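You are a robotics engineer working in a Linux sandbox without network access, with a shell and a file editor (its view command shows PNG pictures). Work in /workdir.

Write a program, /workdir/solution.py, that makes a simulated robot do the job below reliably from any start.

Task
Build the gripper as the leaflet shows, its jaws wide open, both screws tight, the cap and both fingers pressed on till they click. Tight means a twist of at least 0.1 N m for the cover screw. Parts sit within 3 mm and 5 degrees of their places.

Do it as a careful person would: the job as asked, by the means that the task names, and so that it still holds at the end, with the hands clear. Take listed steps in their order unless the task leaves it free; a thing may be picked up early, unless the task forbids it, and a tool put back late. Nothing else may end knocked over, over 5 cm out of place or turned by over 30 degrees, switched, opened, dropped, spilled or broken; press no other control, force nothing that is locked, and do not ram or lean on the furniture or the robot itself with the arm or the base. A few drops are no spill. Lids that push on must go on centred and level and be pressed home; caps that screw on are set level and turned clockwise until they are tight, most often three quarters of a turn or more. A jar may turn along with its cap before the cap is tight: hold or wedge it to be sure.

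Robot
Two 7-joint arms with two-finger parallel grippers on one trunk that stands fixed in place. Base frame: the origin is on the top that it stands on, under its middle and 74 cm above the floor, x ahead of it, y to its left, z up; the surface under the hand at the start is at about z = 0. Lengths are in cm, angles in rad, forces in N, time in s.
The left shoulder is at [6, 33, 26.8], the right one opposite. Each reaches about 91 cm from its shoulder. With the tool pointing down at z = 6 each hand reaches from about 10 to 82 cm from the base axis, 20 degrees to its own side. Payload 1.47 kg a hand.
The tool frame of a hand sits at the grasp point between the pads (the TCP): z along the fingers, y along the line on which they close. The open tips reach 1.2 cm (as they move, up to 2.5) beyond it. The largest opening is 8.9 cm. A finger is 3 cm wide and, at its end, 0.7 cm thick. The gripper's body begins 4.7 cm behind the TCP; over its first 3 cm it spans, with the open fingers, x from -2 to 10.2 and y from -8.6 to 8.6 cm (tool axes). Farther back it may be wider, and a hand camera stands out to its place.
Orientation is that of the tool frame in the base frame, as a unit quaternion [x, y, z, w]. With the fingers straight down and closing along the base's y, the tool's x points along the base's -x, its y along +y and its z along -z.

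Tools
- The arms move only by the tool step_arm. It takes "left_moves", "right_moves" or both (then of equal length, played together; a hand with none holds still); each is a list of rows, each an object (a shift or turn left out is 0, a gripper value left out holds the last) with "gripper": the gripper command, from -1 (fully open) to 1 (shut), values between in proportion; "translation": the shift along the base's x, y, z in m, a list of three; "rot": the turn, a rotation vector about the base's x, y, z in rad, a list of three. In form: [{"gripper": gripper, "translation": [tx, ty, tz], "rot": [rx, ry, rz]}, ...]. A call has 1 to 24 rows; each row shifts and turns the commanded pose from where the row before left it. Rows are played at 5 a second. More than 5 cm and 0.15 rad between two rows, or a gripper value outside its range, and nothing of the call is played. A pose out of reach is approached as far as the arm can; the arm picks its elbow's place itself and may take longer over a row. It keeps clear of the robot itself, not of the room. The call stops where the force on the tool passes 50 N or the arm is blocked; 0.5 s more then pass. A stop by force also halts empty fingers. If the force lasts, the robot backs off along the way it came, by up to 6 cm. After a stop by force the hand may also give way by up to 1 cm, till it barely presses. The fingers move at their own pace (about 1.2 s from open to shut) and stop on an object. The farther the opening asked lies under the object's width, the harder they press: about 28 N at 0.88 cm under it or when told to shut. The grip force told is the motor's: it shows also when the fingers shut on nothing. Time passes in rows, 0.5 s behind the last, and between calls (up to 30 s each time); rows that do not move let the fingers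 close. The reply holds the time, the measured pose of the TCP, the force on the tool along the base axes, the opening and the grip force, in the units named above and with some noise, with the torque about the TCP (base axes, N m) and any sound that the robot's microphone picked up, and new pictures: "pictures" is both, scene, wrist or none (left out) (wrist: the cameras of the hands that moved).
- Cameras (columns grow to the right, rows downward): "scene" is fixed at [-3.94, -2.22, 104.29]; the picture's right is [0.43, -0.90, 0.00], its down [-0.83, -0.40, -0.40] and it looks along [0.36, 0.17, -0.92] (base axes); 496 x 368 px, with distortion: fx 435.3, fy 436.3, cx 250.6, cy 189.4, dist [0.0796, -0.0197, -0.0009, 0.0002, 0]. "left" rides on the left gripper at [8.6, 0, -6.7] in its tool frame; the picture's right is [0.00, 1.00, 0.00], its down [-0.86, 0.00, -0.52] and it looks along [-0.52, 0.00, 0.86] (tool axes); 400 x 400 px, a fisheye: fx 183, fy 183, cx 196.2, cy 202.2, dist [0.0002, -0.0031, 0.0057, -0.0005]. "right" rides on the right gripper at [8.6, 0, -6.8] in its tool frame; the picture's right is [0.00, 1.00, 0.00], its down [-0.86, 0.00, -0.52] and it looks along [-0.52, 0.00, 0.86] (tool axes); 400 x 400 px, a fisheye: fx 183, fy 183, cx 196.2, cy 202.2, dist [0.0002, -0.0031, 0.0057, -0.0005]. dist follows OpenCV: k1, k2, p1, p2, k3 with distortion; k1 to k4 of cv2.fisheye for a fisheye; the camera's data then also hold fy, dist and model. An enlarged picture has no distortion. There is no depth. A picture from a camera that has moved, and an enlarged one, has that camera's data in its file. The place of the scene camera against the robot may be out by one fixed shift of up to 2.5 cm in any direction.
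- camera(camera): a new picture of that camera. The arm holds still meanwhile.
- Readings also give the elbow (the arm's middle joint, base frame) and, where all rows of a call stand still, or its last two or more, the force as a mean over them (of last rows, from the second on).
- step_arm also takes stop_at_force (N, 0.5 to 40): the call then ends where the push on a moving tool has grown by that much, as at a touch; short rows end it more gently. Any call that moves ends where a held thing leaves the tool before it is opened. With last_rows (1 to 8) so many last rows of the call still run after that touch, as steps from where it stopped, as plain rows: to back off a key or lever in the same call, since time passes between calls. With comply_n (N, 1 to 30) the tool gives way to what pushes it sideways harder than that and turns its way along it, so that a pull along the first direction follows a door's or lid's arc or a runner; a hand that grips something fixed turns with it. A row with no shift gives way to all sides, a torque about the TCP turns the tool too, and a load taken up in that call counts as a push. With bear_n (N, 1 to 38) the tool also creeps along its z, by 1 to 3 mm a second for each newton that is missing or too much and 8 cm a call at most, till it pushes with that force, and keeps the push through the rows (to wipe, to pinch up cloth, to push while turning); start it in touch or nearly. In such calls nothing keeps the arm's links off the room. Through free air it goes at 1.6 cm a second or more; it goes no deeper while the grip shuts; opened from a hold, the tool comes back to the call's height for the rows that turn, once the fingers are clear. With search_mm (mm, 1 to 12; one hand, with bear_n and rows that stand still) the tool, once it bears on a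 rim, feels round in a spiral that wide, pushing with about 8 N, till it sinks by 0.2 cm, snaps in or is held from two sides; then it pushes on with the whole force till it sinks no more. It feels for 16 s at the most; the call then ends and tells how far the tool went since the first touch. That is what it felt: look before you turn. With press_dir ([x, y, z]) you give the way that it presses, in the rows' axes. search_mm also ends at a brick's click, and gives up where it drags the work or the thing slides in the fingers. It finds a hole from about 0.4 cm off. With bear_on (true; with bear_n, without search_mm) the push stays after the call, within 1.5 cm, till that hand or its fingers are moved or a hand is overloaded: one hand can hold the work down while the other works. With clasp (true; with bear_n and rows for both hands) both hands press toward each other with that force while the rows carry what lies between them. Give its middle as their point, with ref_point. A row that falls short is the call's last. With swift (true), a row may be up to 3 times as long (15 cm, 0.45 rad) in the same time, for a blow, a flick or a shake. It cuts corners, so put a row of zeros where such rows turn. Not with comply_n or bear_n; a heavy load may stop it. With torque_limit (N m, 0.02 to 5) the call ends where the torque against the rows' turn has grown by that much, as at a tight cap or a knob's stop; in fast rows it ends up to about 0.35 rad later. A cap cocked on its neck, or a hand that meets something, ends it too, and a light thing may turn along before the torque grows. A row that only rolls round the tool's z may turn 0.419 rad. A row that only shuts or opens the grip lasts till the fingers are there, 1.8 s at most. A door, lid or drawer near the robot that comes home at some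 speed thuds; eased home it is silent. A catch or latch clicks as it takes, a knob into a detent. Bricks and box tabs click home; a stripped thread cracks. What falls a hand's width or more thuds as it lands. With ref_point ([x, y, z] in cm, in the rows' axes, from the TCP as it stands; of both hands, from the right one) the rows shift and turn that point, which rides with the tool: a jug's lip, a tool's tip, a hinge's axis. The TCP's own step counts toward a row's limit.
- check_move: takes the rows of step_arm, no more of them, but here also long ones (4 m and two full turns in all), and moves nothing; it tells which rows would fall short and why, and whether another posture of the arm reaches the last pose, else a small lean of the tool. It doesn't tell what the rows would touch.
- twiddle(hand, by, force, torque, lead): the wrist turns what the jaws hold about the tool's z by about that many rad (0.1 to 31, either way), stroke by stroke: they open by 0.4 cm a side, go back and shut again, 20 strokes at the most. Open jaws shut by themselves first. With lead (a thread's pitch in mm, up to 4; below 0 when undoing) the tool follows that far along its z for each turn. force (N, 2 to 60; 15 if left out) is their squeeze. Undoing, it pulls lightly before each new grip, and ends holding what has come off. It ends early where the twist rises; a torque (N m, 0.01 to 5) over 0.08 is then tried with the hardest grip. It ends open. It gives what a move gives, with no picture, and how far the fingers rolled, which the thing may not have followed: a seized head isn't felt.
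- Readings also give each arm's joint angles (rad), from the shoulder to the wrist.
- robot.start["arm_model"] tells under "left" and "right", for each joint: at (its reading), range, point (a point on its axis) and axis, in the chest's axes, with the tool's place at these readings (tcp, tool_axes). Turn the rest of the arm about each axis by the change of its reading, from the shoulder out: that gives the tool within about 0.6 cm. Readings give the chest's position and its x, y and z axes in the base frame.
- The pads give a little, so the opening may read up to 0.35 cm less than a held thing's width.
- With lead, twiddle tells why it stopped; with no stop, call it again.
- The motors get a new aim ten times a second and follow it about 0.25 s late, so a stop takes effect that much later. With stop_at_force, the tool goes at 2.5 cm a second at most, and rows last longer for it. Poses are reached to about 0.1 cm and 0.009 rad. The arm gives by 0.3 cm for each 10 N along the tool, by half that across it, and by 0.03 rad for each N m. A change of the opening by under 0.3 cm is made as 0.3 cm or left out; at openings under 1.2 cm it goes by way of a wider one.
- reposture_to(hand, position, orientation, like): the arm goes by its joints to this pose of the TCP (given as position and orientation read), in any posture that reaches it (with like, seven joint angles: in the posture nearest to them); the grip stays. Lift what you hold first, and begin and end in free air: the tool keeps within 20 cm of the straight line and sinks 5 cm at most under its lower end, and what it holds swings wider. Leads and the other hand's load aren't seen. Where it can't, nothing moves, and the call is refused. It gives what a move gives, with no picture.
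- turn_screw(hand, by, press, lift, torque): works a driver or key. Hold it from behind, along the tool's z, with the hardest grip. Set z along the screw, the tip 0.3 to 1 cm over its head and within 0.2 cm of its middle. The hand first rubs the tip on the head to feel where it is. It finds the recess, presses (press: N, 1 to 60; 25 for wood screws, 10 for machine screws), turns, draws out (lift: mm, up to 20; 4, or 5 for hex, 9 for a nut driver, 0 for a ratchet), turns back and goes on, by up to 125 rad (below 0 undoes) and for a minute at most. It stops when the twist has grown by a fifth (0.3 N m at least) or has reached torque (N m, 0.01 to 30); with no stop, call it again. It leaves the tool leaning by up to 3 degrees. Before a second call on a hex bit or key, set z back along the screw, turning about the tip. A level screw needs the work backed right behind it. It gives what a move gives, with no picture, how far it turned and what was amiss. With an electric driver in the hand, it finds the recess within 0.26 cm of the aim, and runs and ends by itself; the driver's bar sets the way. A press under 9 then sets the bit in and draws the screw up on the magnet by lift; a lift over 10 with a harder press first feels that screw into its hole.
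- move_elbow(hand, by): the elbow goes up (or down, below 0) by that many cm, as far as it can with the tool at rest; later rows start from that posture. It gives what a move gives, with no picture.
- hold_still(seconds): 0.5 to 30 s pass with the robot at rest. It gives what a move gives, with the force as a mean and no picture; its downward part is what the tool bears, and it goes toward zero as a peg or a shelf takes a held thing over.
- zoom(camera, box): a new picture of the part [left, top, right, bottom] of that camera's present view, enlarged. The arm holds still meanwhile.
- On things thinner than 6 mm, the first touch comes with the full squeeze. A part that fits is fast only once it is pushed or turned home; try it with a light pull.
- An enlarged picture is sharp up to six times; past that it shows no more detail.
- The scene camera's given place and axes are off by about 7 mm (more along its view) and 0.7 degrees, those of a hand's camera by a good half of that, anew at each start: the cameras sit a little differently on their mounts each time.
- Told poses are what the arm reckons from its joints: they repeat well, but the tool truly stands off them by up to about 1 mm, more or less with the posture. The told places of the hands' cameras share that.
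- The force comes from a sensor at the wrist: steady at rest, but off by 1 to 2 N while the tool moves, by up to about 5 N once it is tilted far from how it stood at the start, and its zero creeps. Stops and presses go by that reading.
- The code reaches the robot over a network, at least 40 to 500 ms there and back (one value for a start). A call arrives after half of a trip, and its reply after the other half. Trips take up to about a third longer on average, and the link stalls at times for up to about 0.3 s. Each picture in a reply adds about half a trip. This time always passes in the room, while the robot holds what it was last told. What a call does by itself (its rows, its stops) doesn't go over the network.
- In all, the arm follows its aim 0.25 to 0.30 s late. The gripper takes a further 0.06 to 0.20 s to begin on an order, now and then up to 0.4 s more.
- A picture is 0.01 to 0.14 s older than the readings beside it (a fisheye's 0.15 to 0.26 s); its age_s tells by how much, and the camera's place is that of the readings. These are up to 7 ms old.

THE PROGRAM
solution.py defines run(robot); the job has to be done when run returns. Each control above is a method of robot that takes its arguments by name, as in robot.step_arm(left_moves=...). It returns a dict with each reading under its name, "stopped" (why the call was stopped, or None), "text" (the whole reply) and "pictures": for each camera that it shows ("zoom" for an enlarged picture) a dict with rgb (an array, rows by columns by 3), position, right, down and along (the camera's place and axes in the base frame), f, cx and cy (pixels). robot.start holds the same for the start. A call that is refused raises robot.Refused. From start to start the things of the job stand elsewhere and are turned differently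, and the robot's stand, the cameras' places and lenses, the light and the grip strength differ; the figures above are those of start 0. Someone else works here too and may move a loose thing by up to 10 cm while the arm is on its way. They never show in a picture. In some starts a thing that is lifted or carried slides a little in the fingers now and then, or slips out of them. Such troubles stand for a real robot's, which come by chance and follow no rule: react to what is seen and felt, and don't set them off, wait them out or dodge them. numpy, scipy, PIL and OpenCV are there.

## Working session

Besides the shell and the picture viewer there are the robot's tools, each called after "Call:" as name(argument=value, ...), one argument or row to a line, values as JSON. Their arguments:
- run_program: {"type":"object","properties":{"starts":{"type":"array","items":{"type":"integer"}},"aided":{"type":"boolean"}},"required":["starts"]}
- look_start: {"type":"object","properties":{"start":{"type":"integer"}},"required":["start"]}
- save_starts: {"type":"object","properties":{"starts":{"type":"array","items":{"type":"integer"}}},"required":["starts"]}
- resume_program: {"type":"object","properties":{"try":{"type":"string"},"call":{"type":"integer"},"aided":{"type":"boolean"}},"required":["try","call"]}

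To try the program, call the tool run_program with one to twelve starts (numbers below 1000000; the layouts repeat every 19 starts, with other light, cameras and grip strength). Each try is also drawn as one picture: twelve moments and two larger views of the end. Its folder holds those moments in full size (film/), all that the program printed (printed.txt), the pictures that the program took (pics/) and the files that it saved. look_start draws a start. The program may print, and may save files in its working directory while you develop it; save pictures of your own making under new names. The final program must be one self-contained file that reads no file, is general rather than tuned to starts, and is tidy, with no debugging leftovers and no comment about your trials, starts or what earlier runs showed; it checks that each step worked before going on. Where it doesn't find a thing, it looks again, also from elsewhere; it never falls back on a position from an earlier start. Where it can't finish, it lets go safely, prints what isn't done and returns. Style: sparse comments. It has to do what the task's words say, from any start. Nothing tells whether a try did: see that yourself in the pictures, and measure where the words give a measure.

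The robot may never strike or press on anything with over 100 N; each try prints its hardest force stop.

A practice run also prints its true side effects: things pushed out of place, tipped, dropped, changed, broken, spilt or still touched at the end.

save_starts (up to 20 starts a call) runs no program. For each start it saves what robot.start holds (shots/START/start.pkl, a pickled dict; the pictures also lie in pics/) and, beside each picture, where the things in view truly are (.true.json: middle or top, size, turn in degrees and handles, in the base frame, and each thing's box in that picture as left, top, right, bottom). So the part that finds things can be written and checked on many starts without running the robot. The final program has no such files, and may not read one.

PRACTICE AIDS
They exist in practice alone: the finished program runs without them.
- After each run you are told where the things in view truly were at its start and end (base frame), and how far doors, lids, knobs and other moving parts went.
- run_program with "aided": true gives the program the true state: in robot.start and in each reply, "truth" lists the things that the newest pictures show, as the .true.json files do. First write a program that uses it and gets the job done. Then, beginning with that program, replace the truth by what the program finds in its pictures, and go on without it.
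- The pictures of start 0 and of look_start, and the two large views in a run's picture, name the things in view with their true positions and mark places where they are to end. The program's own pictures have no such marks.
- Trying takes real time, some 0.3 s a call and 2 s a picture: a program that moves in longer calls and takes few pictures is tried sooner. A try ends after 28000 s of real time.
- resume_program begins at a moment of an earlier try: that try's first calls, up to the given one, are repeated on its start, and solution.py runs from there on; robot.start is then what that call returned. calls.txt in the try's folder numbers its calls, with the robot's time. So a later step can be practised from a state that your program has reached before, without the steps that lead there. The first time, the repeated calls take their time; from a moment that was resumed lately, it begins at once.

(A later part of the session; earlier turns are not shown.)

```bash
cd /workdir; cat src/g_grasp.py; cat src/c_parts.py
```

```text
# ---------------------------------------------------------------- choosing grasps

# Where each kind can be pinched: the middle, the line on which the jaws close, the width, how poor a hold it is.
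PINCHES = {
    SLIDE: [((0, 0, 2.6), X, 1.0, 0), ((0, 0, 2.6), Y, 1.0, 0), ((0, 0, 0.5), Y, 4.7, 3), ((0, 1.6, 0.5), X, 1.6, 3),
            ((4.2, -1.8, 0.49), Z, 0.98, 3)],
    PINION: [((0, 0, 2.1), Y, 1.2, 0), ((0, 0, 0.5), X, 2.84, 3)],
    COVER: [((x, 0, z), Y, 5.8, abs(x) / 4 + 0.45 - z) for x in (0, 4, -4) for z in (0.45, 0.35)],
    SCREW: [((0, 0, 1.36), Y, 1.09, 0), ((0, 0, 0.35), Y, 0.574, 1)],
    BUSH: [((0, 0, 1.22), Y, 2.4, 0), ((0, 0, 0.2), Y, 1.78, 1)],
    CAP: [((0, 0, 0.9), Y, 2.2, 0), ((0, 0, 0.2), Y, 2.2, 1)],
    FINGER: [((0, 0, 1.6), Y, 2.0, 0), ((0.5, 0, 1.6), Y, 2.0, 0.3), ((0, 0, 1.6), X, 2.0, 0.2), ((0.3, 0, 3.6), Y, 1.8, 0.5)],
    PAD: [((0.385, 0, 2.3), Y, 2.2, 0), ((0.385, 0, 1.55), Y, 2.2, 0.2), ((0.07, 0, 2.6), X, 1.405, 0.5),
          ((0.25, 0, 1.55), Z, 3.1, 3)],
    DRIVER: [((0, 0, 14.4), Y, 3.18, 0), ((0, 0, 17.4), Y, 3.18, 1)],
}
LAST_RESORTS = {
    SLIDE: [((4.2, -1.75, 0.5), Y, 1.3, 1)],
    PINION: [((0, 0, 0.5), (np.cos(a), np.sin(a), 0), 2.9, 3) for a in np.arange(1, 4) * PI / 20] + [((0, 0, 1.3), Z, 2.6, 3)],
    SCREW: [((0, 0, 0.8), Z, 1.6, 3)],
    FINGER: [((0.3, 0, 2.3), Z, 4.56, 3)],
}


def opening(width):
    return max(2.0, width + 1.1)


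def way_out(tool):
    """The steepest way up that slips a thing out from between the open jaws."""
    return unit(Z - tool[:3, 1] * tool[2, 1])


def way_clear(tool, way, balls, blocks):
    """The way from there that strays least from the given one and meets nothing."""
    ways = [unit(way - k * tool[:3, 2]) for k in (0, 0.5, 1.5, 20)]
    rooms = [clearance(placed(np.array([backed(tool, w, by) for by in np.linspace(0, 6, 13)]), balls), blocks) for w in ways]
    return ways[np.argmax([min(room.min() - min(room[0], 0.1), -0.05) for room in rooms])]


def backed(tool, way, by):
    return shift(*way * by) @ tool


class Grasps:
    """All ways to pinch a kind of thing, as tool poses in its frame. Those of one 'stance' differ by a shift alone.

    For 'tight' quarters the jaws open less, may brush what is near, and take slighter holds too."""

    def __init__(self, kind, tight):
        rows, pitches, heft = [], np.arange(24 if kind.period else 13) * PI / 12, max(1, kind.shape.radius / 2.5)
        pinches = PINCHES[kind] + LAST_RESORTS.get(kind, []) * tight
        for stance, ((middle, axis, width, poor), pitch, flip) in enumerate(itertools.product(pinches, pitches, (0, PI))):
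            T = pose(middle) @ swung(np.eye(4), Y, axis) @ turn(Y, pitch) @ turn(Z, flip)
            rows += [(T @ shift(off, 0, depth - tip_reach(width)), width, stance, poor + 0.4 * off ** 2 + heft * (1.15 - depth) ** 2)
                     for off in (-1.1, -0.6, 0, 0.6, 1.1) for depth in (0.3, 0.5, 0.7, 1.1) + (0.1,) * tight]
            rows += [(T @ shift(off, 0, 0.28 - tip_reach(width)), width, stance, poor + 3 * heft) for off in (-1.33, 1.33)]
        self.tight, (self.poses, self.widths, self.stances, self.costs) = tight, map(np.array, zip(*rows))
        for width in np.unique(self.widths):
            some = np.flatnonzero(self.widths == width)
            room = distances(placed(self.poses[some], hand_balls(width + 0.3)), blocks_of(kind.bulk, np.eye(4)))
            self.costs[some[room < 0.09]] = np.inf

    def opening(self, width):
        return max(1.3, width + 0.5) if self.tight else opening(width)

    def costs_at(self, poses, blocks, among, aloft=False):
        """How awkward each grasp is with the thing at each of the poses; infinite where the hand has no room."""
        costs, spare = np.full((len(poses), len(self.poses)), np.inf), -0.08 if self.tight else 0.1
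        for width in np.unique(self.widths):
            balls = np.vstack([hand_balls(self.opening(width)), jaw_balls(width)])
            balls[balls[:, 3] > 0.9, 3] += 0.5
            for row, T in zip(costs, poses):
                some = np.flatnonzero(among & (self.widths == width))
                tools = T @ self.poses[some]
                if not aloft:
                    above = (tools[:, 2, :3] @ balls[:, :3].T - balls[:, 3]).min(1) + tools[:, 2, 3]
                    good = (above > spare) & (tools[:, 2, 2] < 0.1) & (np.abs(tools[:, 2, 1]) < 0.7)
                    some, tools = some[good], tools[good]
                if len(some):
                    room = (distances if aloft else clearance)(placed(tools, balls), blocks)
                    row[some] = np.where(room > spare, 2.5 * np.maximum(0, 0.45 - room) + 20 * np.maximum(0, 0.1 - room), np.inf)
                    if not aloft:
                        row[some] += 0.7 * np.arccos(np.clip(-tools[:, 2, 2], -1, 1)) ** 2
                        row[some] += 0.4 * (4 - distances(placed(tools, PALM_BALLS), COLUMNS))
        return costs


Plan = collections.namedtuple("Plan", "cost hand index grasp width gap poses")


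class Planner:
    def __init__(self, rig, scene, tried, tight=False):
        self.rig, self.scene, self.tried, self.tight, self.cache = rig, scene, tried, tight, {}

    def grasps(self, kind):
        if kind not in self.cache:
            self.cache[kind] = Grasps(kind, self.tight)
        return self.cache[kind]

    def end(self, thing, poses, among=True):
        """The poses of a thing at one end of its way, with the costs of all grasps there."""
        grasps = self.grasps(thing.kind)
        blocks = self.scene.blocks([thing]) + COLUMNS + TRUNK
        sunk = self.scene.floor_at(carry(poses[0], thing.kind.shape.middle)) - carry(poses[0], thing.kind.shape.hull)[:, 2].min()
        lifted = shift(z=sunk * (0 < sunk < 0.3)) @ poses
        return np.array(poses), grasps.costs_at(lifted, blocks, np.isfinite(grasps.costs) & among)

    def easiest(self, hand, thing, ends, extra=0.0):
        """The best plan for this hand to hold the thing alike at all the ends, or None."""
        grasps, arm, blocks = self.grasps(thing.kind), self.rig.arms[hand], self.scene.blocks([thing])
        for plan in self.tried:
            alike = (grasps.poses[:, :3, :3] * plan.grasp[:3, :3]).sum((1, 2))
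            extra = extra + (0.15 + 0.6 * np.exp(3 * (alike - 3))) * (plan.hand == hand)
        stretches = [arm.stretch(poses[:, None] @ grasps.poses) for poses, _ in ends]
        costs = [np.where(s < 6, c + 0.3 * s, np.inf) for (_, c), s in zip(ends, stretches)]
        known = [np.full((len(c), grasps.stances.max() + 1), np.nan) for c in costs]
        for _ in range(60):
            totals = [c + np.nan_to_num(k, nan=0.5, posinf=np.inf)[:, grasps.stances] for c, k in zip(costs, known)]
            total = grasps.costs + extra + sum(t.min(0) for t in totals)
            g = total.argmin()
            if np.isinf(total[g]):
                break
            chosen, stance = [t[:, g].argmin() for t in totals], grasps.stances[g]
            unknown = [(k[i], poses[i] @ grasps.poses[g]) for k, i, (poses, _) in zip(known, chosen, ends) if np.isnan(k[i, stance])]
            gap = grasps.opening(grasps.widths[g])
            if not unknown:
                return Plan(total[g], hand, g, grasps.poses[g], grasps.widths[g], gap, [poses[i] for i, (poses, _) in zip(chosen, ends)])
            row, tool = unknown[0]
            way = way_clear(tool, way_out(tool), hand_balls(gap), blocks)
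            found = self.rig.postures(hand, [backed(tool, way, 6), tool], blocks, gap, alone=True)
            row[stance] = 0.6 * found[0][0] if found else np.inf
        return None

    def direct(self, thing, start, goals, among=True):
        """The best plan to take the thing and bring it to one of the goals in the same grasp, or None."""
        ends, best = [start, self.end(thing, goals, among & np.isfinite(start[1]).any(0))], None
        for hand in sorted(HANDS, key=lambda h: h != thing.seen_by):
            plan = self.easiest(hand, thing, ends, 0.8 * (hand != thing.seen_by))
            best = plan if plan and (best is None or plan.cost < best.cost) else best
        return best

    def staging(self, thing, start, goal):
        """A plan to lay the thing down in the open, in a way that is nearer to being fit for the goal."""
        kind, grasps, spot = thing.kind, self.grasps(thing.kind), self.scene.free_spot(thing.kind.shape.radius)
        usable = [np.isfinite(grasps.costs_at(kind.twins(kind.lying(down)), [], np.isfinite(grasps.costs))).any(0) for down in kind.downs]
        wanted, order = np.isfinite(goal[1]).any(0), []
        for _ in kind.downs:
            order += [i for i, some in enumerate(usable) if i not in order and (some & wanted).any()]
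            wanted = np.any([wanted] + [usable[i] for i in order], axis=0)
        for i in order or [0]:
            places = [shift(*spot) @ turn(Z, a * PI / 4) @ kind.lying(kind.downs[i]) for a in range(8)]
            if kind.period:
                ends = [self.end(thing, kind.twins(T), np.isfinite(goal[1]).any(0)) for T in places]
                places = [T for T, end in zip(places, ends) if any(self.easiest(h, thing, [end, goal]) for h in HANDS)] or places
            for rise in (0.08, 1.0, 2.2):
                plan = self.direct(thing, start, [shift(z=rise) @ U for T in places for U in kind.twins(T)[::1 if kind.period else 12]])
                if plan:
                    return plan, "down"
        return None

    def aside(self, thing):
        """A plan to lay the thing down in the open just as it is, or None."""
        start = self.end(thing, thing.kind.twins(thing.T))
        spot, level = self.scene.free_spot(thing.kind.shape.radius), shift(*-thing.middle[:2], -thing.lowest)
        for rise in (0.1, 1.0, 2.2):
            plan = self.direct(thing, start, [shift(*spot + rise * Z) @ turn(Z, a * PI / 2) @ level @ T for a in range(4) for T in start[0]])
            if plan:
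                return plan
        return None

    def beside(self, thing, held, width, goal):
        """The thing's turns about itself, and for each the costs of the grasps next to a hand that holds it so."""
        rolls = np.array(thing.kind.twins(np.eye(4))[::1 if thing.kind.period else 6])
        blocks = hand_blocks(held, width) + hand_blocks(held, opening(width))
        grasps = self.grasps(thing.kind)
        alike = np.abs((rolls[:, None] @ grasps.poses)[..., :3, 1] @ held[:3, 1])   # across, the jaws meet the handle's flats
        return rolls, 2 * grasps.costs_at(rolls, blocks, np.isfinite(goal[1]).any(0), aloft=True) + 2 * alike * (thing.kind is DRIVER)

    def receive(self, hand, thing, rolls, costs, goal):
        """The plan for this hand to take the thing over and bring it to the goal, and the turn it refers to; or None."""
        plan = self.easiest(hand, thing, [goal], costs.min(0))
        return plan and (plan, rolls[costs[:, plan.index].argmin()])

    def relay(self, thing, start, goal):
        """Plans for one hand to take the thing and for the other to take it over, or None."""
        grasps, best = self.grasps(thing.kind), None
        first = grasps.costs + start[1].min(0)
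        pairs = [(g, *self.beside(thing, grasps.poses[g], grasps.widths[g], goal)) for g in np.argsort(first)[:150] if np.isfinite(first[g])]
        totals = np.array([first[g] + (costs.min(0) + grasps.costs + goal[1].min(0)).min() for g, _, costs in pairs])
        for i, hand in itertools.product(np.argsort(totals)[:10], HANDS):
            if np.isfinite(totals[i]) and (best is None or totals[i] < best[0] - 1.2):
                g, rolls, costs = pairs[i]
                plan = self.easiest(hand, thing, [start], np.where(np.arange(len(first)) == g, 0.8 * (hand != thing.seen_by), np.inf))
                passed = plan and self.receive(other(hand), thing, rolls, costs, goal)
                if passed and (best is None or plan.cost + passed[0].cost < best[0]):
                    best = plan.cost + passed[0].cost, plan, passed
        return best and best[1:]

    def meeting(self, giver, held, taken, gap):
        """A pose in the air for a thing, at which both grasps can be had, or None."""
        rig, blocks, taker = self.rig, self.scene.blocks(), other(giver)
        places = rig.random.uniform((26, -14, 14), (min(42, self.scene.one(LEAFLET).T[0, 3] - 14), 14, 31), (2000, 3))
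        poses = np.array([pose(p, R) for p, R in zip(places, Rotation.random(len(places), 1).as_matrix())])
        poses = poses @ pose(-(held + taken)[:3, 3] / 2)
        ease = -0.02 * places[:, 2] - 0.04 * np.maximum(0, 14 - norm((places - self.scene.one(BODY).middle)[:, :2], axis=1))
        for hand, grasp in ((giver, held), (taker, taken)):
            tools, arm = poses @ grasp, rig.arms[hand]
            ease += (tools[:, :3, 2] * unit(unit(places - arm.points[0]) - 0.7 * Z)).sum(1) - arm.stretch(tools)
            ease -= 10 * (clearance(placed(tools, np.vstack([PALM_BALLS, (0, 0, 0, 7)])), blocks) < 3.9)
        found = []
        for T in poses[np.argsort(-ease)[:30]]:
            first = rig.postures(giver, [T @ held, T @ held @ shift(z=-7)], blocks, margin=2, alone=True)
            second = first and rig.postures(taker, [T @ taken @ shift(z=-7), T @ taken], blocks, gap, 2, alone=True)
            if second:
                a, b = rig.arms[giver].balls(first[0][1])[0], rig.arms[taker].balls(second[0][1])[0]
                if (norm(a[:, None, :3] - b[:, :3], axis=-1) - a[:, None, 3] - b[:, 3]).min() > 10:
                    found.append((first[0][0] + second[0][0], T))
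            if len(found) > 4:
                break
        return min(found, key=lambda f: f[0])[1] if found else None

# ---------------------------------------------------------------- the things

BOARD_TOP, FLOOR, RIM, LID = 0.9, 4.98, 6.0, 6.8   # heights: a board; the body's pocket, rim and cover
POST, HOLE = 4.34, 6.0                             # how far out the open jaws' posts and the screws stand
SIDES = (-1, 1)


def body_solids():
    solids = [rod(4.75, 0, 1.0, edges="t"), rod(2.3, 1.0, 3.7, edges=""), prism(rect(-6.8, 6.8, -2.9, 2.9), 3.7, RIM),
              prism(rect(-5.24, 5.24, -2.455, 2.455), FLOOR, RIM, cut=True, edges="t"),
              rod(0.3, FLOOR, 8.7, edges="st"), rod(0.2, 8.7, 8.8, edges="t")]
    for s in SIDES:
        solids += [rod(0.335, FLOOR, RIM, (s * HOLE, 0), cut=True, edges="t"),
                   rod(0.25, RIM, 6.62, (s * 6.0, s * 1.9), edges="st"), rod(0.15, 6.62, 6.72, (s * 6.0, s * 1.9), edges="t")]
    return solids


def cover_solids():
    solids = [prism(rect(-6.8, 6.8, -2.9, 2.9), 0, 0.8), rod(0.925, 0, 0.8, cut=True)]
    for s in SIDES:
        solids += [prism(rect(s * 2.69, s * 4.975, -0.57, 0.57), 0, 0.8, cut=True),
                   rod(0.335, 0, 0.8, (s * HOLE, 0), cut=True), rod(0.275, 0, 0.8, (s * 6.0, s * 1.9), cut=True)]
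    return solids


def slide_solids():
    teeth = [(x + dx, y) for x in 1.61 + 0.785 * np.arange(5, -1, -1)
             for dx, y in ((0.275, -1.55), (0.083, -1.02), (-0.083, -1.02), (-0.275, -1.55))]
    outline = [(-0.8, -2.35), (5.9, -2.35), (5.9, -1.55), *teeth, (0.8, -1.55), (0.8, 2.35), (-0.8, 2.35)]
    bulk = [prism(rect(-0.8, 0.8, -2.35, 2.35), 0, 0.98, edges=""), prism(rect(0.8, 5.9, -2.35, -1.02), 0, 0.98, edges="")]
    return [prism(outline, 0, 0.98), prism(rect(-0.5, 0.5, -0.5, 0.5), 0.98, 3.3),
            prism(rect(-0.42, 0.42, -0.42, 0.42), 3.3, 3.4, edges="t")], bulk


def pinion_solids():
    tooth = np.array([(0.915, -0.154), (1.22, -0.168), (1.47, -0.06), (1.47, 0.06), (1.22, 0.168), (0.915, 0.154)])
    outline = np.vstack([tooth @ turn(Z, PI / 2 + k * PI / 5)[:2, :2].T for k in range(10)])
    return [prism(outline, 0, 0.95), rod(0.6, 0.95, 2.6), rod(0.35, 0, 2.6, cut=True)], [rod(1.47, 0, 0.95)]


def driver_solids(edged):
    profile = [(0, 0.07), (0.2, 0.19), (0.5, 0.27), (1.45, 0.29), (10.25, 0.29), (10.26, 0.8), (10.38, 1.08), (10.6, 1.25),
               (11, 1.33), (12.3, 1.23), (12.9, 1.25), (13.5, 1.37), (14.3, 1.5), (15.4, 1.58), (19.3, 1.6), (20, 1.45),
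               (20.5, 1.1), (20.8, 0.5)]
    return [rod((r0, r1), z0, z1, edges="" if z0 > edged else "bs" if z0 in (0, 1.45, 10.26, 12.9, 19.3) else "s")
            for (z0, r0), (z1, r1) in zip(profile, profile[1:])]


def board_solids(fitted):
    solids = [prism(rect(-12, 12, -13, 13), 0, BOARD_TOP, edges="t"), prism(rect(-4.5, 4.5, -12.9, -11.85), 0, BOARD_TOP, edges="t")]
    if fitted:
        solids += [rod(0.7, BOARD_TOP, 1.9, (8.5, y), edges="t") for y in (-2.5, -8)]
        solids += [prism(rect(-10, 10, y - 0.2, y + 0.2), BOARD_TOP, 1.2, edges="t") for y in (5.5, 9.5)]
    return solids


class Kind:
    """A sort of thing: its shape, its symmetry about z, and which of its directions are down when it is laid or has fallen."""

    def __init__(self, name, count, colour, solids, spacing, downs, period=2 * PI, cell=0.01, flips=(), falls=()):
        solids, bulk = solids if isinstance(solids, tuple) else (solids, solids[:1])
        self.name, self.count, self.colour, self.period = name, count, colour, period
        self.shape, self.bulk = Shape(solids, spacing, cell), bulk + solids[1:]
        self.held = self.shape
        self.downs, self.flips = unit(np.array(downs, float)), [np.eye(4), *flips]
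        self.rests = unit(np.array([*downs, *falls], float))

    def lying(self, down, yaw=0.0):
        """The pose on the table, with the middle over the origin."""
        T = turn(Z, yaw) @ swung(np.eye(4), down, -Z)
        return shift(*-carry(T, self.shape.middle)[:2], -carry(T, self.shape.hull)[:, 2].min()) @ T

    def poses(self, step, downs=None):
        found = []
        for down in self.downs if downs is None else downs:
            period = self.period if abs(down[2]) > 0.999 else 2 * PI
            first = self.lying(down)
            found += [turn(Z, yaw) @ first for yaw in np.linspace(0, period, max(1, round(period / step)), endpoint=False)]
        return found

    def any_poses(self, step):
        downs = [(np.sin(tilt) * np.cos(a), np.sin(tilt) * np.sin(a), -np.cos(tilt))
                 for tilt in np.linspace(0, PI, round(PI / step) + 1)
                 for a in np.linspace(0, self.period, max(1, round(self.period * np.sin(tilt) / step)), endpoint=False)]
        return self.poses(step, np.array(downs))

    def settled(self, T):
        """T made exact, if it is close to a way in which the thing lies on the flat; else None."""
        for down, U in itertools.product(self.downs, self.twins(T)):
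            if angle_between(U[:3, :3] @ down, -Z) < 0.08:
                return swung(U @ pose(self.shape.middle), down, -Z) @ pose(-self.shape.middle)
        return None

    def twins(self, T):
        """The poses that look like T; a round thing's first has its x downward."""
        if self.period:
            return [T @ turn(Z, a) @ flip for a in np.arange(0, 2 * PI - 0.01, self.period) for flip in self.flips]
        return [T @ turn(Z, heading(-T[2]) + a) for a in np.arange(24) * PI / 12]

    def twin(self, T, near):
        """Of the poses that look like T, the one most like 'near'."""
        T = max((T @ flip for flip in self.flips), key=lambda U: U[:3, 2] @ near[:3, 2])
        R = T[:3, :3].T @ near[:3, :3]
        angle = np.arctan2(R[1, 0] - R[0, 1], R[0, 0] + R[1, 1])
        return T @ turn(Z, angle - wrap(angle, self.period) if self.period else angle)


# Colours: hue and its spread in degrees, then the ranges of saturation and brightness.
RED, YELLOW, BLUE = (0, 18, 0.45, 1, 25, 255), (44, 18, 0.62, 1, 35, 255), (220, 25, 0.5, 1, 30, 255)
DARK, PALE, GREY = (0, 180, 0, 0.5, 0, 95), (0, 180, 0, 0.33, 55, 255), (0, 180, 0, 0.36, 20, 255)
ANY = (0, 180, 0, 1, 0, 255)

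BODY = Kind("body", 1, DARK, body_solids(), 0.15, [-Z], PI, 0.02)
COVER = Kind("cover", 1, BLUE, cover_solids(), 0.15, [-Z], PI, 0.02, falls=[Z])
SLIDE = Kind("slide", 2, PALE, slide_solids(), 0.1, [-Z],
             falls=[(0, -0.78, 0.62), (0.46, 0.66, 0.59), -X, (0.58, 0.82, 0), -Y, (0.4, 0, 0.92)])
PINION = Kind("pinion", 1, YELLOW, pinion_solids(), 0.1, [-Z], PI / 5, falls=[(0.89, 0, 0.45), X, Z])
SCREW = Kind("screw", 2, GREY, [rod(0.2, 0, 0.12, edges="b"), rod(0.287, 0.12, 1.19, edges="s"), rod(0.545, 1.19, 1.52),
                          rod(0.43, 1.52, 1.6, edges="t")], 0.05, [(1, 0, -0.24), Z], 0)
BUSH = Kind("bush", 1, DARK, [rod(0.89, 0, 0.75), rod(1.2, 0.75, 1.55), rod(0.68, 0, 1.55, cut=True)], 0.1, [-Z, Z, X], 0,
            falls=[(0.93, 0, -0.38)])
CAP = Kind("cap", 1, YELLOW, [rod(1.1, 0, 0.94), rod(1.1, 0.94, 1.31, edges="st"), rod(0.95, 1.31, 1.45, edges="t"),
                      rod(0.33, 0, 0.9, cut=True, edges="b")], 0.1, [-Z, Z, X], 0)
FINGER = Kind("finger", 2, PALE, [
    prism(rect(-1, 1, -1, 1), 0, 1.42), prism(rect(-1, 1, -1, 1), 1.42, 2.41, edges="st"),
    prism(rect(-0.57, 0.57, -0.57, 0.57), 0, 1.42, cut=True, edges="b"),
    prism([(-0.4, -0.9), (1, -0.9), (1, -0.37), (0.366, -0.65), (0.366, 0.65), (1, 0.37), (1, 0.9), (-0.4, 0.9)], 2.41, 4.56)],
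    0.1, [-X, X, -Y, Y, -Z])
PAD = Kind("pad", 2, RED, [prism([(0.77, -1.1), (0.77, 1.1), (0, 1.1), (0, 0.32), (-0.635, 0.6), (-0.635, -0.6), (0, -0.32),
                             (0, -1.1)], 0, 3.1)], 0.1, [-Z, X, -X], flips=[shift(z=3.1) @ turn(X, PI)],
           falls=[(-0.62, 0.79, 0), Y])
DRIVER = Kind("screwdriver", 1, ANY, driver_solids(21), 0.15, [(1, 0, -0.05)], 0, 0.02)
DRIVER.held = Shape(driver_solids(10.3), 0.08, 0.02)   # the handle is not round: only the shaft tells the pose well
BOARD = Kind("jaw board", 1, GREY, board_solids(False), 0.5, [-Z], cell=0.1)
TRAY = Kind("cover board", 1, GREY, board_solids(True), 0.5, [-Z], cell=0.1)
LEAFLET = Kind("leaflet", 1, ANY, [prism(rect(-21, 21, 0, 30.5), -0.3, 0, edges="t")], 0.6, [(0, -0.87, -0.5)], cell=0.1)

PALM = Shape([prism(rect(-2.2, 2.2, -9, 9), -12, -4.4)], 5, 0.2)
JAW = Shape([prism(rect(-1.58, 1.58, -0.04, 0.75), -4, 0.06), prism(rect(-0.85, 0.85, 0, 1.3), -4, -0.75),
             prism(rect(-1.4, 1.4, -0.1, 2.2), -7.5, -3.7), prism(rect(-1.0, 1.0, 0, 5), -7.5, -4.6)], 5, 0.02)
```

```bash
cd /workdir; cat src/f_scene.py
```

```text
# ---------------------------------------------------------------- what lies where

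FREE = (1.0, 1.0, 1.0, 0.5, 0.5, 0.5)
LYING = (1.0, 1.0, 0.2, 0.1, 0.1, 0.5)
FLAT = (1.0, 1.0, 0.1, 0.004, 0.004, 0.3)
SLIDING = (0.4, 0.05, 0.03, 0.005, 0.005, 0.02)
SCANS = ((36, (9, 27, 45, 61)), (30, (0, 18, 36, 54)), (41, (5, 22, 40, 57)))
SMALL = (SLIDE, PINION, SCREW, BUSH, CAP, FINGER, PAD)


class Thing:
    """A thing at pose T; once it is built in, 'seat' is its pose on the body."""

    def __init__(self, kind, T, sure=1.0):
        self.kind, self.T, self.sure = kind, T, sure
        self.seat, self.seen_by, self.share, self.fast = None, None, 1.0, False

    @property
    def middle(self):
        return carry(self.T, self.kind.shape.middle)

    @property
    def lowest(self):
        return carry(self.T, self.kind.shape.hull)[:, 2].min()

    def covers(self, points, margin=0.5):
        """The share of the points that lie in the thing, or this close to it."""
        return (distances(dots(points), blocks_of(self.kind.bulk, self.T)) < margin).mean()


class Scene:
    """The things found so far, and the looking for them."""

    def __init__(self, rig):
        self.rig, self.things, self.lost = rig, [], []
        self.doubtful, self.hints, self.duds = [], [], []
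        self.surveyed, self.driver_rest, self.body_astray = False, None, False

    def one(self, kind):
        return next((t for t in self.things if t.kind is kind), None)

    def built(self):
        return [t for t in self.things if t.seat is not None]

    def strays(self):
        """The parts that are not built in yet."""
        return [t for t in self.things if t.seat is None and t.kind in (COVER, *SMALL)]

    def missing(self, kind):
        return kind.count - sum(t.kind is kind for t in self.things)

    def assembly(self):
        T = self.one(BODY).T
        return Model([(t.kind.shape, t.seat) for t in self.built()], shift(*T[:2, 3]) @ turn(Z, heading(T[:3, 0])), FLAT)

    def move_body(self, T):
        for thing in self.built():
            thing.T = T @ thing.seat

    def register(self, views, models=(), slack=0.6, wobble=0.05):
        """Corrects the pose of the assembly from the pictures, fitting the other models along with it."""
        whole = self.assembly()
        for reach in (slack, 0.08) if views else ():
            views = fit(views, [*models, whole], reach, wobble=wobble)
        sketch(views, [*models, whole], "compare")
        trace("  body", show6(gap_between(whole.prior, whole.T)), whole.share, whole.least, "drift", views and views[-1].drift)
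        self.body_astray = whole.share < 0.5
        if self.body_astray:
            raise Failed("the body is not where it was")
        self.move_body(whole.T)
        return views

    def jaw(self, member):
        """The built parts that slide as one with this one."""
        return [t for t in self.built() if t.kind in (SLIDE, FINGER, PAD) and t.seat[0, 3] * member.seat[0, 3] > 0]

    def measure_jaw(self, views, member, slack, screens=()):
        """Corrects where a jaw stands on the body; tells whether it was seen."""
        riders, body = self.jaw(member), self.one(BODY).T
        model = Model([(t.kind.shape, inv(member.seat) @ t.seat) for t in riders], member.T, SLIDING, body)
        for reach in (slack, 0.08):
            fit(views, [model], reach, self.screens(riders) + list(screens), 0.001)
        trace("  jaw", show6(gap_between(member.seat, inv(body) @ model.T)), model.share, model.length)
        for thing, (_, T) in zip(riders, model.placed()) if model.share > 0.5 else ():
            thing.T, thing.seat = T, inv(body) @ T
        return model.share > 0.5

    def blocks(self, without=()):
        leaflet = self.one(LEAFLET)
        if leaflet is None:
            return [block(0, 60, -100, 100, 0, 12), block(42, 60, -100, 100, 0, 27), block(56, 90, -100, 100, 0, 100)]
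        foot, ys = leaflet.T[:3, 3], [t.middle[1] for t in self.things]
        upright = pose(foot, turn(Z, heading(leaflet.T[:3, 0]))[:3, :3])
        found = blocks_of([prism(rect(-21, 21, 13, 19.5), 0, 24), prism(rect(-21, 21, 6.5, 13), 0, 11)], upright)
        found += [block(foot[0] + 20, 150, -150, 150, 0, 100), block(20, 90, max(max(ys) + 20, foot[1] + 58), 150, 0, 27)]
        return found + [b for t in self.things if t not in without for b in blocks_of(t.kind.bulk, t.T)]

    def screens(self, without=()):
        return [(t.kind.shape, t.T) for t in self.things if t not in without and t.kind not in (BOARD, TRAY)]

    def floor_at(self, point, margin=0.0):
        """The height of what a thing would lie on there."""
        for board in self.things:
            if board.kind in (BOARD, TRAY) and (np.abs(carry(inv(board.T), point)[:2]) < board.kind.shape.high[:2] + margin).all():
                return BOARD_TOP
        return 0.0

    def floors(self, point, margin):
        return sorted({self.floor_at(point, -margin), self.floor_at(point, margin)})

    # ---- getting pictures

    def go_first(self, hand, poses, blocks, gap=None):
        """Travels to the easiest of the first few poses that the arm can take."""
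        ranked = []
        for rank, T in poses:
            ranked += [(rank + cost, T, q) for cost, q in self.rig.postures(hand, [T], blocks, gap, 0.7)[:2]]
            if len(ranked) >= 7:
                break
        arrived = any(self.rig.travel(hand, T, q, blocks) for _, T, q in sorted(ranked, key=lambda r: r[0])[:5])
        if not arrived: trace("NO POSE", hand, len(poses), len(ranked))
        return arrived

    def park(self, hand):
        side, foot = (1 if hand == "left" else -1), self.rig.arms[hand].foot
        poses = [(0.2 * k, pose(foot) @ turn(Z, side * swing) @ shift(42, 0, 45) @ tool_down(PI + twist))
                 for k, swing in enumerate((0.9, 0.6, 1.2)) for twist in (0, -1.5, 1.5)]
        if any(norm((self.rig.tool(hand) - T)[:3, 3]) < 2 for _, T in poses) or self.go_first(hand, poses, self.blocks()):
            self.rig.parked[hand] = self.rig.joints(hand)

    def take_view(self, hand, point, spread, distance, leans, earlier=(), target=(), avoid=()):
        """Brings the camera to where it sees the point, from a side apart from the earlier eyes."""
        rig, blocks = self.rig, self.blocks() + list(avoid)
        choices = [(0.3 * i + 0.5 * j, rig.viewpoint(hand, point, distance * far, yaw, lean))
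                   for i, lean in enumerate(leans) for j, far in enumerate((1, 1.3, 1.7, 2.2)) for yaw in np.arange(18) * PI / 9]
        tools = np.array([T for _, T in choices])
        free = clearance(placed(tools, hand_balls(rig.gap(hand))), blocks + COLUMNS + TRUNK) > 1.5
        free &= rig.arms[hand].stretch(tools) < 4
        eyes = (tools @ rig.eye(hand))[:, :3, 3]
        hidden = np.zeros((4, len(eyes)), bool)
        for shape, T in ROBOT + self.screens(target) + hand_screens(rig.tool(other(hand)), rig.gap(other(hand))):
            back = inv(T)
            for row, off in zip(hidden, np.array([X, -X, Y, -Y]) * spread):
                row |= shape.hides(np.tile(carry(back, point + off), (len(eyes), 1)), carry(back, eyes))
        poses = []
        for i in np.flatnonzero(free & (hidden.sum(0) < 3)):
            (rank, T), sight = choices[i], eyes[i] - point
            apart = min([angle_between(sight, eye - point) for eye in earlier] + [1.2])
            poses.append((rank + hidden[:, i].sum() + 2.5 * (1.2 - apart) ** 2 + 0.25 * norm(gap_between(rig.tool(hand), T)[3:]), T))
        return self.go_first(hand, sorted(poses, key=lambda p: p[0]), blocks)

    def look(self, hand, point, half, stands, target=(), avoid=(), apart=()):
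        """Pictures of the point from several sides; a stand is a distance and the leans to try."""
        views = []
        for distance, *leans in stands:
            if self.take_view(hand, point, min(1.0, half / 3), distance, leans, [*apart, *(v.camera[:3, 3] for v in views)], target, avoid):
                views.append(self.rig.snap(hand, point, half))
        return views

    def sweep(self, hand, x, y):
        """Three pictures of a strip of the table, from high above it."""
        rig = self.rig
        poses = [(0, rig.viewpoint(hand, np.array([x, y, 0]), 43, yaw, 0, 0.33)) for yaw in (-PI / 2, PI / 2)]
        if not self.go_first(hand, poses, self.blocks()):
            return []
        return [rig.snap(hand, np.array([at, y, 0]), 15.5) for at in (x - 23, x, x + 22)]

    def overview(self, hand, y):
        """A wide picture toward the back of the table."""
        point = np.array([56, y, 11])
        poses = [(0, self.rig.viewpoint(hand, point, 48, yaw, lean)) for yaw, lean in ((0, 0.75), (0.3, 0.7), (-0.3, 0.7), (0, 0.6))]
        return [self.rig.snap(hand, point, 33)] if self.go_first(hand, poses, self.blocks()) else []

    # ---- finding things in pictures

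    def best_fit(self, views, kind, poses, places, grain, leeway, screens=(), tries=3, wobble=0.1, alone=False):
        models = [Model(kind.shape, T, leeway) for _, T in search(views, kind.shape, poses, places, grain)[:tries]]
        return max((self.rated(views, kind, m, 1.5 * grain, screens, wobble, alone) for m in models), key=lambda m: m.worth)

    def rated(self, views, kind, model, slack, screens=(), wobble=0.1, alone=False):
        fit(views, [model], slack, screens, wobble)
        model.tint = tint(views, kind, model.T, alone)
        model.worth = model.gain * min(1, model.tint / 0.5) - 1e3 * (model.tint < 0.15)
        return model

    def find_big(self, views, kind, places, grain, yaws):
        """Adds the thing, if it is still missing and the pictures show it at one of the places."""
        if self.one(kind):
            return
        height, likely = kind.lying(kind.downs[0]) @ np.r_[kind.shape.middle[:2], 0.7 * kind.shape.high[2], 1], False
        for view in views:
            mask = cv2.blur(np.float32(view.coloured(kind.colour) & ~view.blank), (int(9 * kind.shape.radius),) * 2)
            seen = view.open_to(places + height[:3], margin=0)
            seen[seen] = mask[tuple(view.project(places[seen] + height[:3]).astype(int).T[::-1])] > 0.3
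            likely |= seen
        if np.any(likely):
            model = self.best_fit(views, kind, [kind.lying(kind.downs[0], a) for a in yaws], places[likely], grain, FLAT, wobble=0.3)
            trace("big", kind.name, show(model.T), model.share, model.gain, model.tint)
            if model.share > 0.5 and model.tint > 0.4:
                self.things.append(Thing(kind, shift(z=-model.T[2, 3] * (kind in (BOARD, TRAY))) @ model.T))

    def blot(self, views, things):
        for view in views:
            for shape, T in ROBOT:
                view.blot(shape.solids[:2], T)
            for thing in things:
                view.blot(thing.kind.bulk[1:4] if thing.kind in (BOARD, TRAY) else thing.kind.bulk, thing.T)

    def candidates(self, views, kinds):
        """What may be things of these kinds in the pictures, the likeliest first, none overlapping another.

        Spots that fit none of them are kept as hints."""
        spots, found, done, kept, foot = [], [], [], [], self.one(LEAFLET).T[:3, 3]
        corners = [p for t in self.things if t.kind in (BOARD, TRAY) for p in carry(t.T, t.kind.shape.hull) if p[2] < 1]
        for view in views:
            pixels, busy = view.busy_spots()
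            points = view.on_plane(pixels, 1.2)
            within = (points[:, 0] > -6) & (points[:, 0] < foot[0] + 21) & (np.abs(points[:, 1] - foot[1]) < 60)
            spots += zip(busy[within], points[within])

        def doubt(point):
            return 0.5 ** sum(any(norm((point - p)[:2]) < 1.2 for p in group) for group in (corners, self.duds))

        for busy, point in sorted(spots, key=lambda s: -s[0]):
            if any(norm(point - p) < 0.9 for _, p in done) or any(t.sure > 0.55 and t.covers(point[None]) for _, t in found):
                continue
            done.append((busy * doubt(point), point))
            near = sorted((v for v in views if v.open_to(point + 0.7 * np.array([X, -X, Y, -Y]), margin=10).mean() > 0.4),
                          key=lambda v: np.abs(v.project(point) - v.half).max())[:2]
            for kind in kinds if near else ():
                (u, v), r = near[0].project(point).astype(int), int(near[0].scale_at(point))
                if (near[0].coloured(kind.colour) & near[0].foreign())[max(0, v - r):v + r, max(0, u - r):u + r].mean() > 0.05:
                    grain, half = np.clip(kind.shape.radius / 12, 0.1, 0.35), 0.85 * kind.shape.radius
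                    poses = kind.poses(min(0.3, 2 * grain / kind.shape.radius), kind.rests if self.surveyed else kind.downs)
                    model = self.best_fit(near, kind, poses, grid(point, half, grain, self.floors(point, half + 1)), grain, LYING, tries=2, alone=True)
                    if model.share > 0.42 and model.tint > 0.2:
                        sure = model.share * min(1, model.tint / 0.6) * doubt(carry(model.T, kind.shape.middle))
                        found.append((sure * model.worth / len(near), Thing(kind, model.T, sure)))
        for _, thing in sorted(found, key=lambda f: -f[0]):
            if all(t.covers(carry(thing.T, thing.kind.shape.points[::5])) < 0.4 for t in kept):
                kept.append(thing)
        self.hints = [p for _, p in sorted(done, key=lambda d: -d[0]) if not any(t.covers(p[None]) for t in kept if t.sure > 0.45)]
        return sorted(kept, key=lambda t: -t.sure)

    def add_small(self, views):
        """Adds what the pictures show of the small parts that are missing."""
        self.blot(views, self.things)
        self.doubtful = []
        for thing in self.candidates(views, [kind for kind in SMALL if self.missing(kind) > 0]):
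            trace("candidate", thing.kind.name, thing.middle, thing.sure)
            if self.missing(thing.kind) > 0 and thing.sure > 0.45:
                self.things.append(thing)
            elif thing.sure > 0.25:
                self.doubtful.append(thing)

    def calibrate(self, hand):
        """Corrects the camera's mount from pictures of the body."""
        body = self.one(BODY)
        views = self.look(hand, body.middle + 1.5 * Z, 8, [(24, 0.15, 0.55), (17, 0.85, 0.55), (17, 0.85, 0.55), (20, 0.7, 0.55),
                                                           (17, 0.3, 0.55), (24, 0.85, 0.55)], [body])
        for first in (1.3, 0.9, 1.8) if len(views) > 2 else ():
            model, self.rig.mount[hand][:] = Model(BODY.shape, body.T, FLAT), np.eye(4)
            for slack, wobble in ((first, 0.3), (0.7, 0.2), (0.3, 0.1), (0.1, 0.05)):
                fit(views, [model], slack, wobble=wobble, calibrate=True)
            trace("calibrate", hand, len(views), gap_between(np.eye(4), self.rig.mount[hand]) * (1, 1, 1, 57, 57, 57), show(model.T), model.share)
            if model.share > 0.68:
                body.T = model.T
                return True
        self.rig.mount[hand][:] = np.eye(4)
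        return False

    def scan(self, x, ys):
        """Pictures of the whole table from both hands: wide ones, and strips."""
        wide, views = [], []
        for hand, side in (("right", -1), ("left", 1)):
            self.park(other(hand))
            wide += [] if self.one(LEAFLET) else self.overview(hand, side * (ys[0] + 5))
            views += [view for y in ys for view in self.sweep(hand, x, side * y)]
        self.park("left")
        return wide, views

    def survey(self):
        """Finds the things of the job and calibrates both cameras."""
        across, around, calibrated = np.arange(-6, 7) * 0.07 - PI / 2, np.arange(32) * PI / 32, set()
        for x, ys in SCANS:
            wide, views = self.scan(x, ys)
            self.find_big(wide, LEAFLET, grid((58, 0), (16, 45), 1.2), 1.2, across)
            self.blot(views, self.things)
            self.find_big(views, BODY, grid((32, 0), (20, 45), 0.5), 0.5, around)
            if not self.one(LEAFLET) or not self.one(BODY):
                continue
            for hand in HANDS:
                if hand not in calibrated and self.calibrate(hand):
                    calibrated.add(hand)
                self.park(hand)
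            if len(calibrated) < 2:
                self.things.remove(self.one(BODY))
                continue
            self.one(BODY).seat, places = np.eye(4), grid((35, 0), (20, 60), 1)
            self.find_big(views, TRAY, places, 1, across)
            if self.one(TRAY):
                self.find_big(views, BOARD, places[norm(places - self.one(TRAY).middle, axis=1) > 20], 1, across)
                self.find_big(views, DRIVER, grid(self.one(TRAY).middle, 11, 0.5, [BOARD_TOP]), 0.5, np.arange(96) * PI / 48)
            self.find_big(views, COVER, grid((35, 0), (25, 60), 0.5, [BOARD_TOP]), 0.5, around)
            if all(self.one(kind) for kind in (BOARD, TRAY, DRIVER, COVER)):
                self.add_small(views)
                self.surveyed = True
                return
        raise Failed("the things of the job were not all found")

    # ---- close looks

    def identify(self, views, thing):
        """The pose that fits the close pictures best, as a rated model."""
        kind, point, screens = thing.kind, thing.middle, self.screens([thing])
        grain = np.clip(kind.shape.radius / 14, 0.08, 0.3)
        floors, step = self.floors(point, kind.shape.radius), min(0.25, 2 * grain / kind.shape.radius)
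        if thing.lowest > floors[-1] + 0.5:
            floors = thing.lowest + np.array([-0.25, 0, 0.25])
        models = [self.rated(views, kind, Model(kind.shape, thing.T @ U, FREE), 0.4, screens, 0.05)
                  for U in [np.eye(4)] + [shift(z=0.8) @ turn(X, PI)] * (kind is COVER)]
        for down in kind.rests:
            models.append(self.best_fit(views, kind, kind.poses(step, [down]), grid(point, 1.0, grain, floors), grain, FREE, screens, 2, 0.05))
        best = max(models, key=lambda m: m.worth)
        if best.share < 0.72 or kind.settled(best.T) is None:
            places = grid(point, 1.0, 1.5 * grain, floors)
            models.append(self.best_fit(views, kind, kind.any_poses(0.35), places, 1.5 * grain, FREE, screens, 8, 0.05))
        trace("identify", kind.name, *["%.2f/%.1f" % (m.share, m.worth) for m in models])
        return self.rated(views, kind, Model(kind.shape, max(models, key=lambda m: m.worth).T, FREE), 0.1, screens, 0.05)

    def inspect(self, hand, thing):
        """Measures a loose thing from close by; tells whether it is there."""
        half = thing.kind.shape.radius + 2
        stands = [(13 + half, 0.3, 0.1, 0.6), (13 + half, 0.75, 0.5, 0.2), (13 + half, 0.75, 0.5, 0.2)]
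        self.park(other(hand))
        views = self.look(hand, thing.middle, half, stands, [thing])
        if len(views) < 2:
            return False
        model = self.identify(views, thing)
        T = thing.kind.settled(model.T) if thing.lowest < BOARD_TOP + 0.5 else None
        free = show(model.T)
        if T is not None:
            model = self.rated(views, thing.kind, Model(thing.kind.shape, T, FLAT), 0.1, self.screens([thing]), 0.05)
        trace("inspect", hand, thing.kind.name, len(views), free, T is not None, show(model.T), "low %.2f" % carry(model.T, thing.kind.shape.hull)[:, 2].min(), model.share, model.tint)
        sketch(views, [model], "inspect")
        if model.share < (0.44 if thing.kind is SCREW else 0.48) or model.tint < 0.3:
            return False
        thing.T, thing.seen_by, thing.share = model.T, hand, model.share
        for stale in self.strays():
            if stale is not thing and thing.covers(carry(stale.T, stale.kind.shape.points[::5]), 0.1) > 0.4:
                self.things.remove(stale)
        return True

    def nearer_hand(self, point):
        return min(HANDS, key=lambda h: abs(norm((point - self.rig.arms[h].foot)[:2]) - 30))

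    def look_around(self, point):
        """Pictures of what lies within some 14 cm of the point. Parts that they no longer show in their places are forgotten."""
        hand = self.nearer_hand(point)
        self.park(other(hand))
        views = self.look(hand, point * (1, 1, 0) + Z, 15, [(34, 0.1, 0.3, 0.5), (34, 0.5, 0.3)], self.things)
        for thing in self.strays() if views else ():
            model = Model(thing.kind.shape, thing.T, LYING)
            fit(views, [model], 0.3, self.screens([thing]), 0.1)
            if model.length > 5 * thing.kind.shape.radius and model.share < 0.38:
                trace("forgotten", thing.kind.name, thing.middle, model.share)
                self.things.remove(thing)
        return views

    def add_missing(self, views, kind, point, half):
        self.blot(views, self.things)
        for big in (COVER, DRIVER) if kind is DRIVER else (COVER,):
            self.find_big(views, big, grid(point, half, 0.5, (0, BOARD_TOP)), 0.5, np.arange(0, big.period or 2 * PI, 0.07))
        self.add_small(views)

    def search_assembly(self, kind):
        """Adds a thing that has fallen on or against what is built."""
        body, shape, whole = self.one(BODY), kind.shape, self.assembly()
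        hand, grain = self.nearer_hand(body.middle), np.clip(shape.radius / 7, 0.15, 0.45)
        self.park(other(hand))
        views = self.look(hand, body.middle + Z, 11, [(27, 0.3, 0.6), (25, 0.8, 0.5), (25, 0.8, 0.5), (25, 0.8, 0.5)], self.built())
        if len(views) < 2:
            return
        views = fit(views, [whole], 0.6)
        places = grid(body.middle, 9 + 0.3 * shape.radius, grain, np.arange(0.3, 12, grain))
        room = distances(dots(places), [b for s, T in whole.placed() for b in blocks_of(s.solids, T)])
        places = places[np.minimum(room, places[:, 2] + 9 * (room > 3.9)) < min(3.9, 0.8 * shape.radius)]
        places = places[~np.any([s.inside(carry(inv(T), places)) for s, T in whole.placed()], axis=0) | (kind is COVER)]
        crowds = []
        for view in views:
            view.erase(whole)
            crowding = view.crowding(kind.colour, 0.45 * shape.radius * view.scale_at(body.middle))
            u, v = view.project(places).clip(0, 2 * view.half - 1).astype(int).T
            crowds.append(np.sqrt(crowding[v, u]))
        poses = [shift(*-carry(T, shape.middle)) @ T for T in kind.any_poses(min(0.35, 1.3 / shape.radius))]
        places = places[np.argsort(-np.sum(crowds, axis=0))[:np.clip(5_000_000 // len(poses), 600, 12000)]]
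        model = self.best_fit(views, kind, poses, places, grain, FREE, self.screens(), 20, 0.05)
        trace("on the assembly", kind.name, show(model.T), model.share, model.length, model.tint)
        sketch(views, [model], "fallen")
        if model.share > 0.4 and model.tint > 0.3:
            self.things.append(Thing(kind, model.T))

    def lose(self, thing):
        self.things.remove(thing)
        self.lost.append(thing.middle)

    def leads(self, kind):
        """Loose things of this kind to look at: one just lost, those known, then what a wider and wider search brings."""
        def known():
            return sorted((t for t in self.things if t.kind is kind and t.seat is None), key=lambda t: -t.sure)

        def found_by(search, *arguments):
            before = list(self.things)
            search(*arguments)
            return [t for t in known() if t not in before]

        def around(point):
            found = found_by(self.add_missing, self.look_around(point), kind, point, 16)
            if not self.missing(kind):
                yield from found
            if norm((point - self.one(BODY).middle)[:2]) < 20:
                yield from found_by(self.search_assembly, kind)
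            yield from found

        while self.lost:
            yield from around(self.lost.pop())
        for thing in known():
            yield thing
            yield from around(thing.middle)
        for x, ys in (None, None), *SCANS:
            if x:
                yield from found_by(self.add_missing, self.scan(x, ys)[1], kind, (35, 0), (30, 65))
            guesses, earlier = [t.T for t in self.doubtful if t.kind is kind][:3], len(self.duds)
            guesses += [shift(*p[:2], self.floor_at(p)) @ kind.lying(kind.downs[0]) for p in self.hints[:4] if kind in SMALL]
            for thing in (Thing(kind, T, 0) for T in guesses):
                if all(norm((thing.middle - p)[:2]) > 1.2 for p in self.duds[earlier:]):
                    self.things.append(thing)
                    yield thing
        yield from found_by(self.search_assembly, kind)

    def seek(self, kind):
        """A loose thing of this kind, measured from close by."""
        for thing in self.leads(kind):
            if thing not in self.things:
                continue
            if thing.seen_by or self.inspect(self.nearer_hand(thing.middle), thing):
                return thing
            self.duds.append(thing.middle)
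            self.things.remove(thing)
        raise Failed(f"no {kind.name} found")

    def find_body_again(self):
        """Measures the body anew, with what is built on it; it may have been moved."""
        body, top = self.one(BODY), next((t for t in self.built() if t.kind is COVER), self.one(BODY))
        views = self.look_around(body.middle)
        poses = [turn(Z, heading(body.T[:3, 0]) + a) @ top.seat for a in np.arange(-16, 16) * PI / 32]
        if views:
            model = self.best_fit(views, top.kind, poses, grid(body.middle, 13, 0.4), 0.4, FLAT)
            if model.share > 0.45:
                self.move_body(model.T @ inv(top.seat))
        self.register(self.look(self.nearer_hand(body.middle), body.middle + 2 * Z, 9, [(24, 0.3, 0.6), (22, 0.8, 0.5)], self.built()))

    def free_spot(self, radius):
        """A flat place, clear of all things, that both hands reach."""
        body = self.one(BODY).T[:3, 3]
        spots = np.array([p + self.floor_at(p) * Z for p in grid((32, body[1] / 2), (14, 30), 2) if len(self.floors(p, radius + 2)) == 1])
        blocks = self.blocks([self.one(BOARD)]) + COLUMNS + TRUNK
        room = sum(distances(dots(spots + h * Z, r), blocks) for r, h in ((radius + 1, 0), (radius + 5, 3)))
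        strain = sum(np.maximum(0, np.abs(norm(spots - self.rig.arms[h].foot, axis=1) - 44) - 14) for h in HANDS)
        return spots[(room - 0.25 * strain - 0.012 * (spots[:, 0] - 32) ** 2).argmax()]
```

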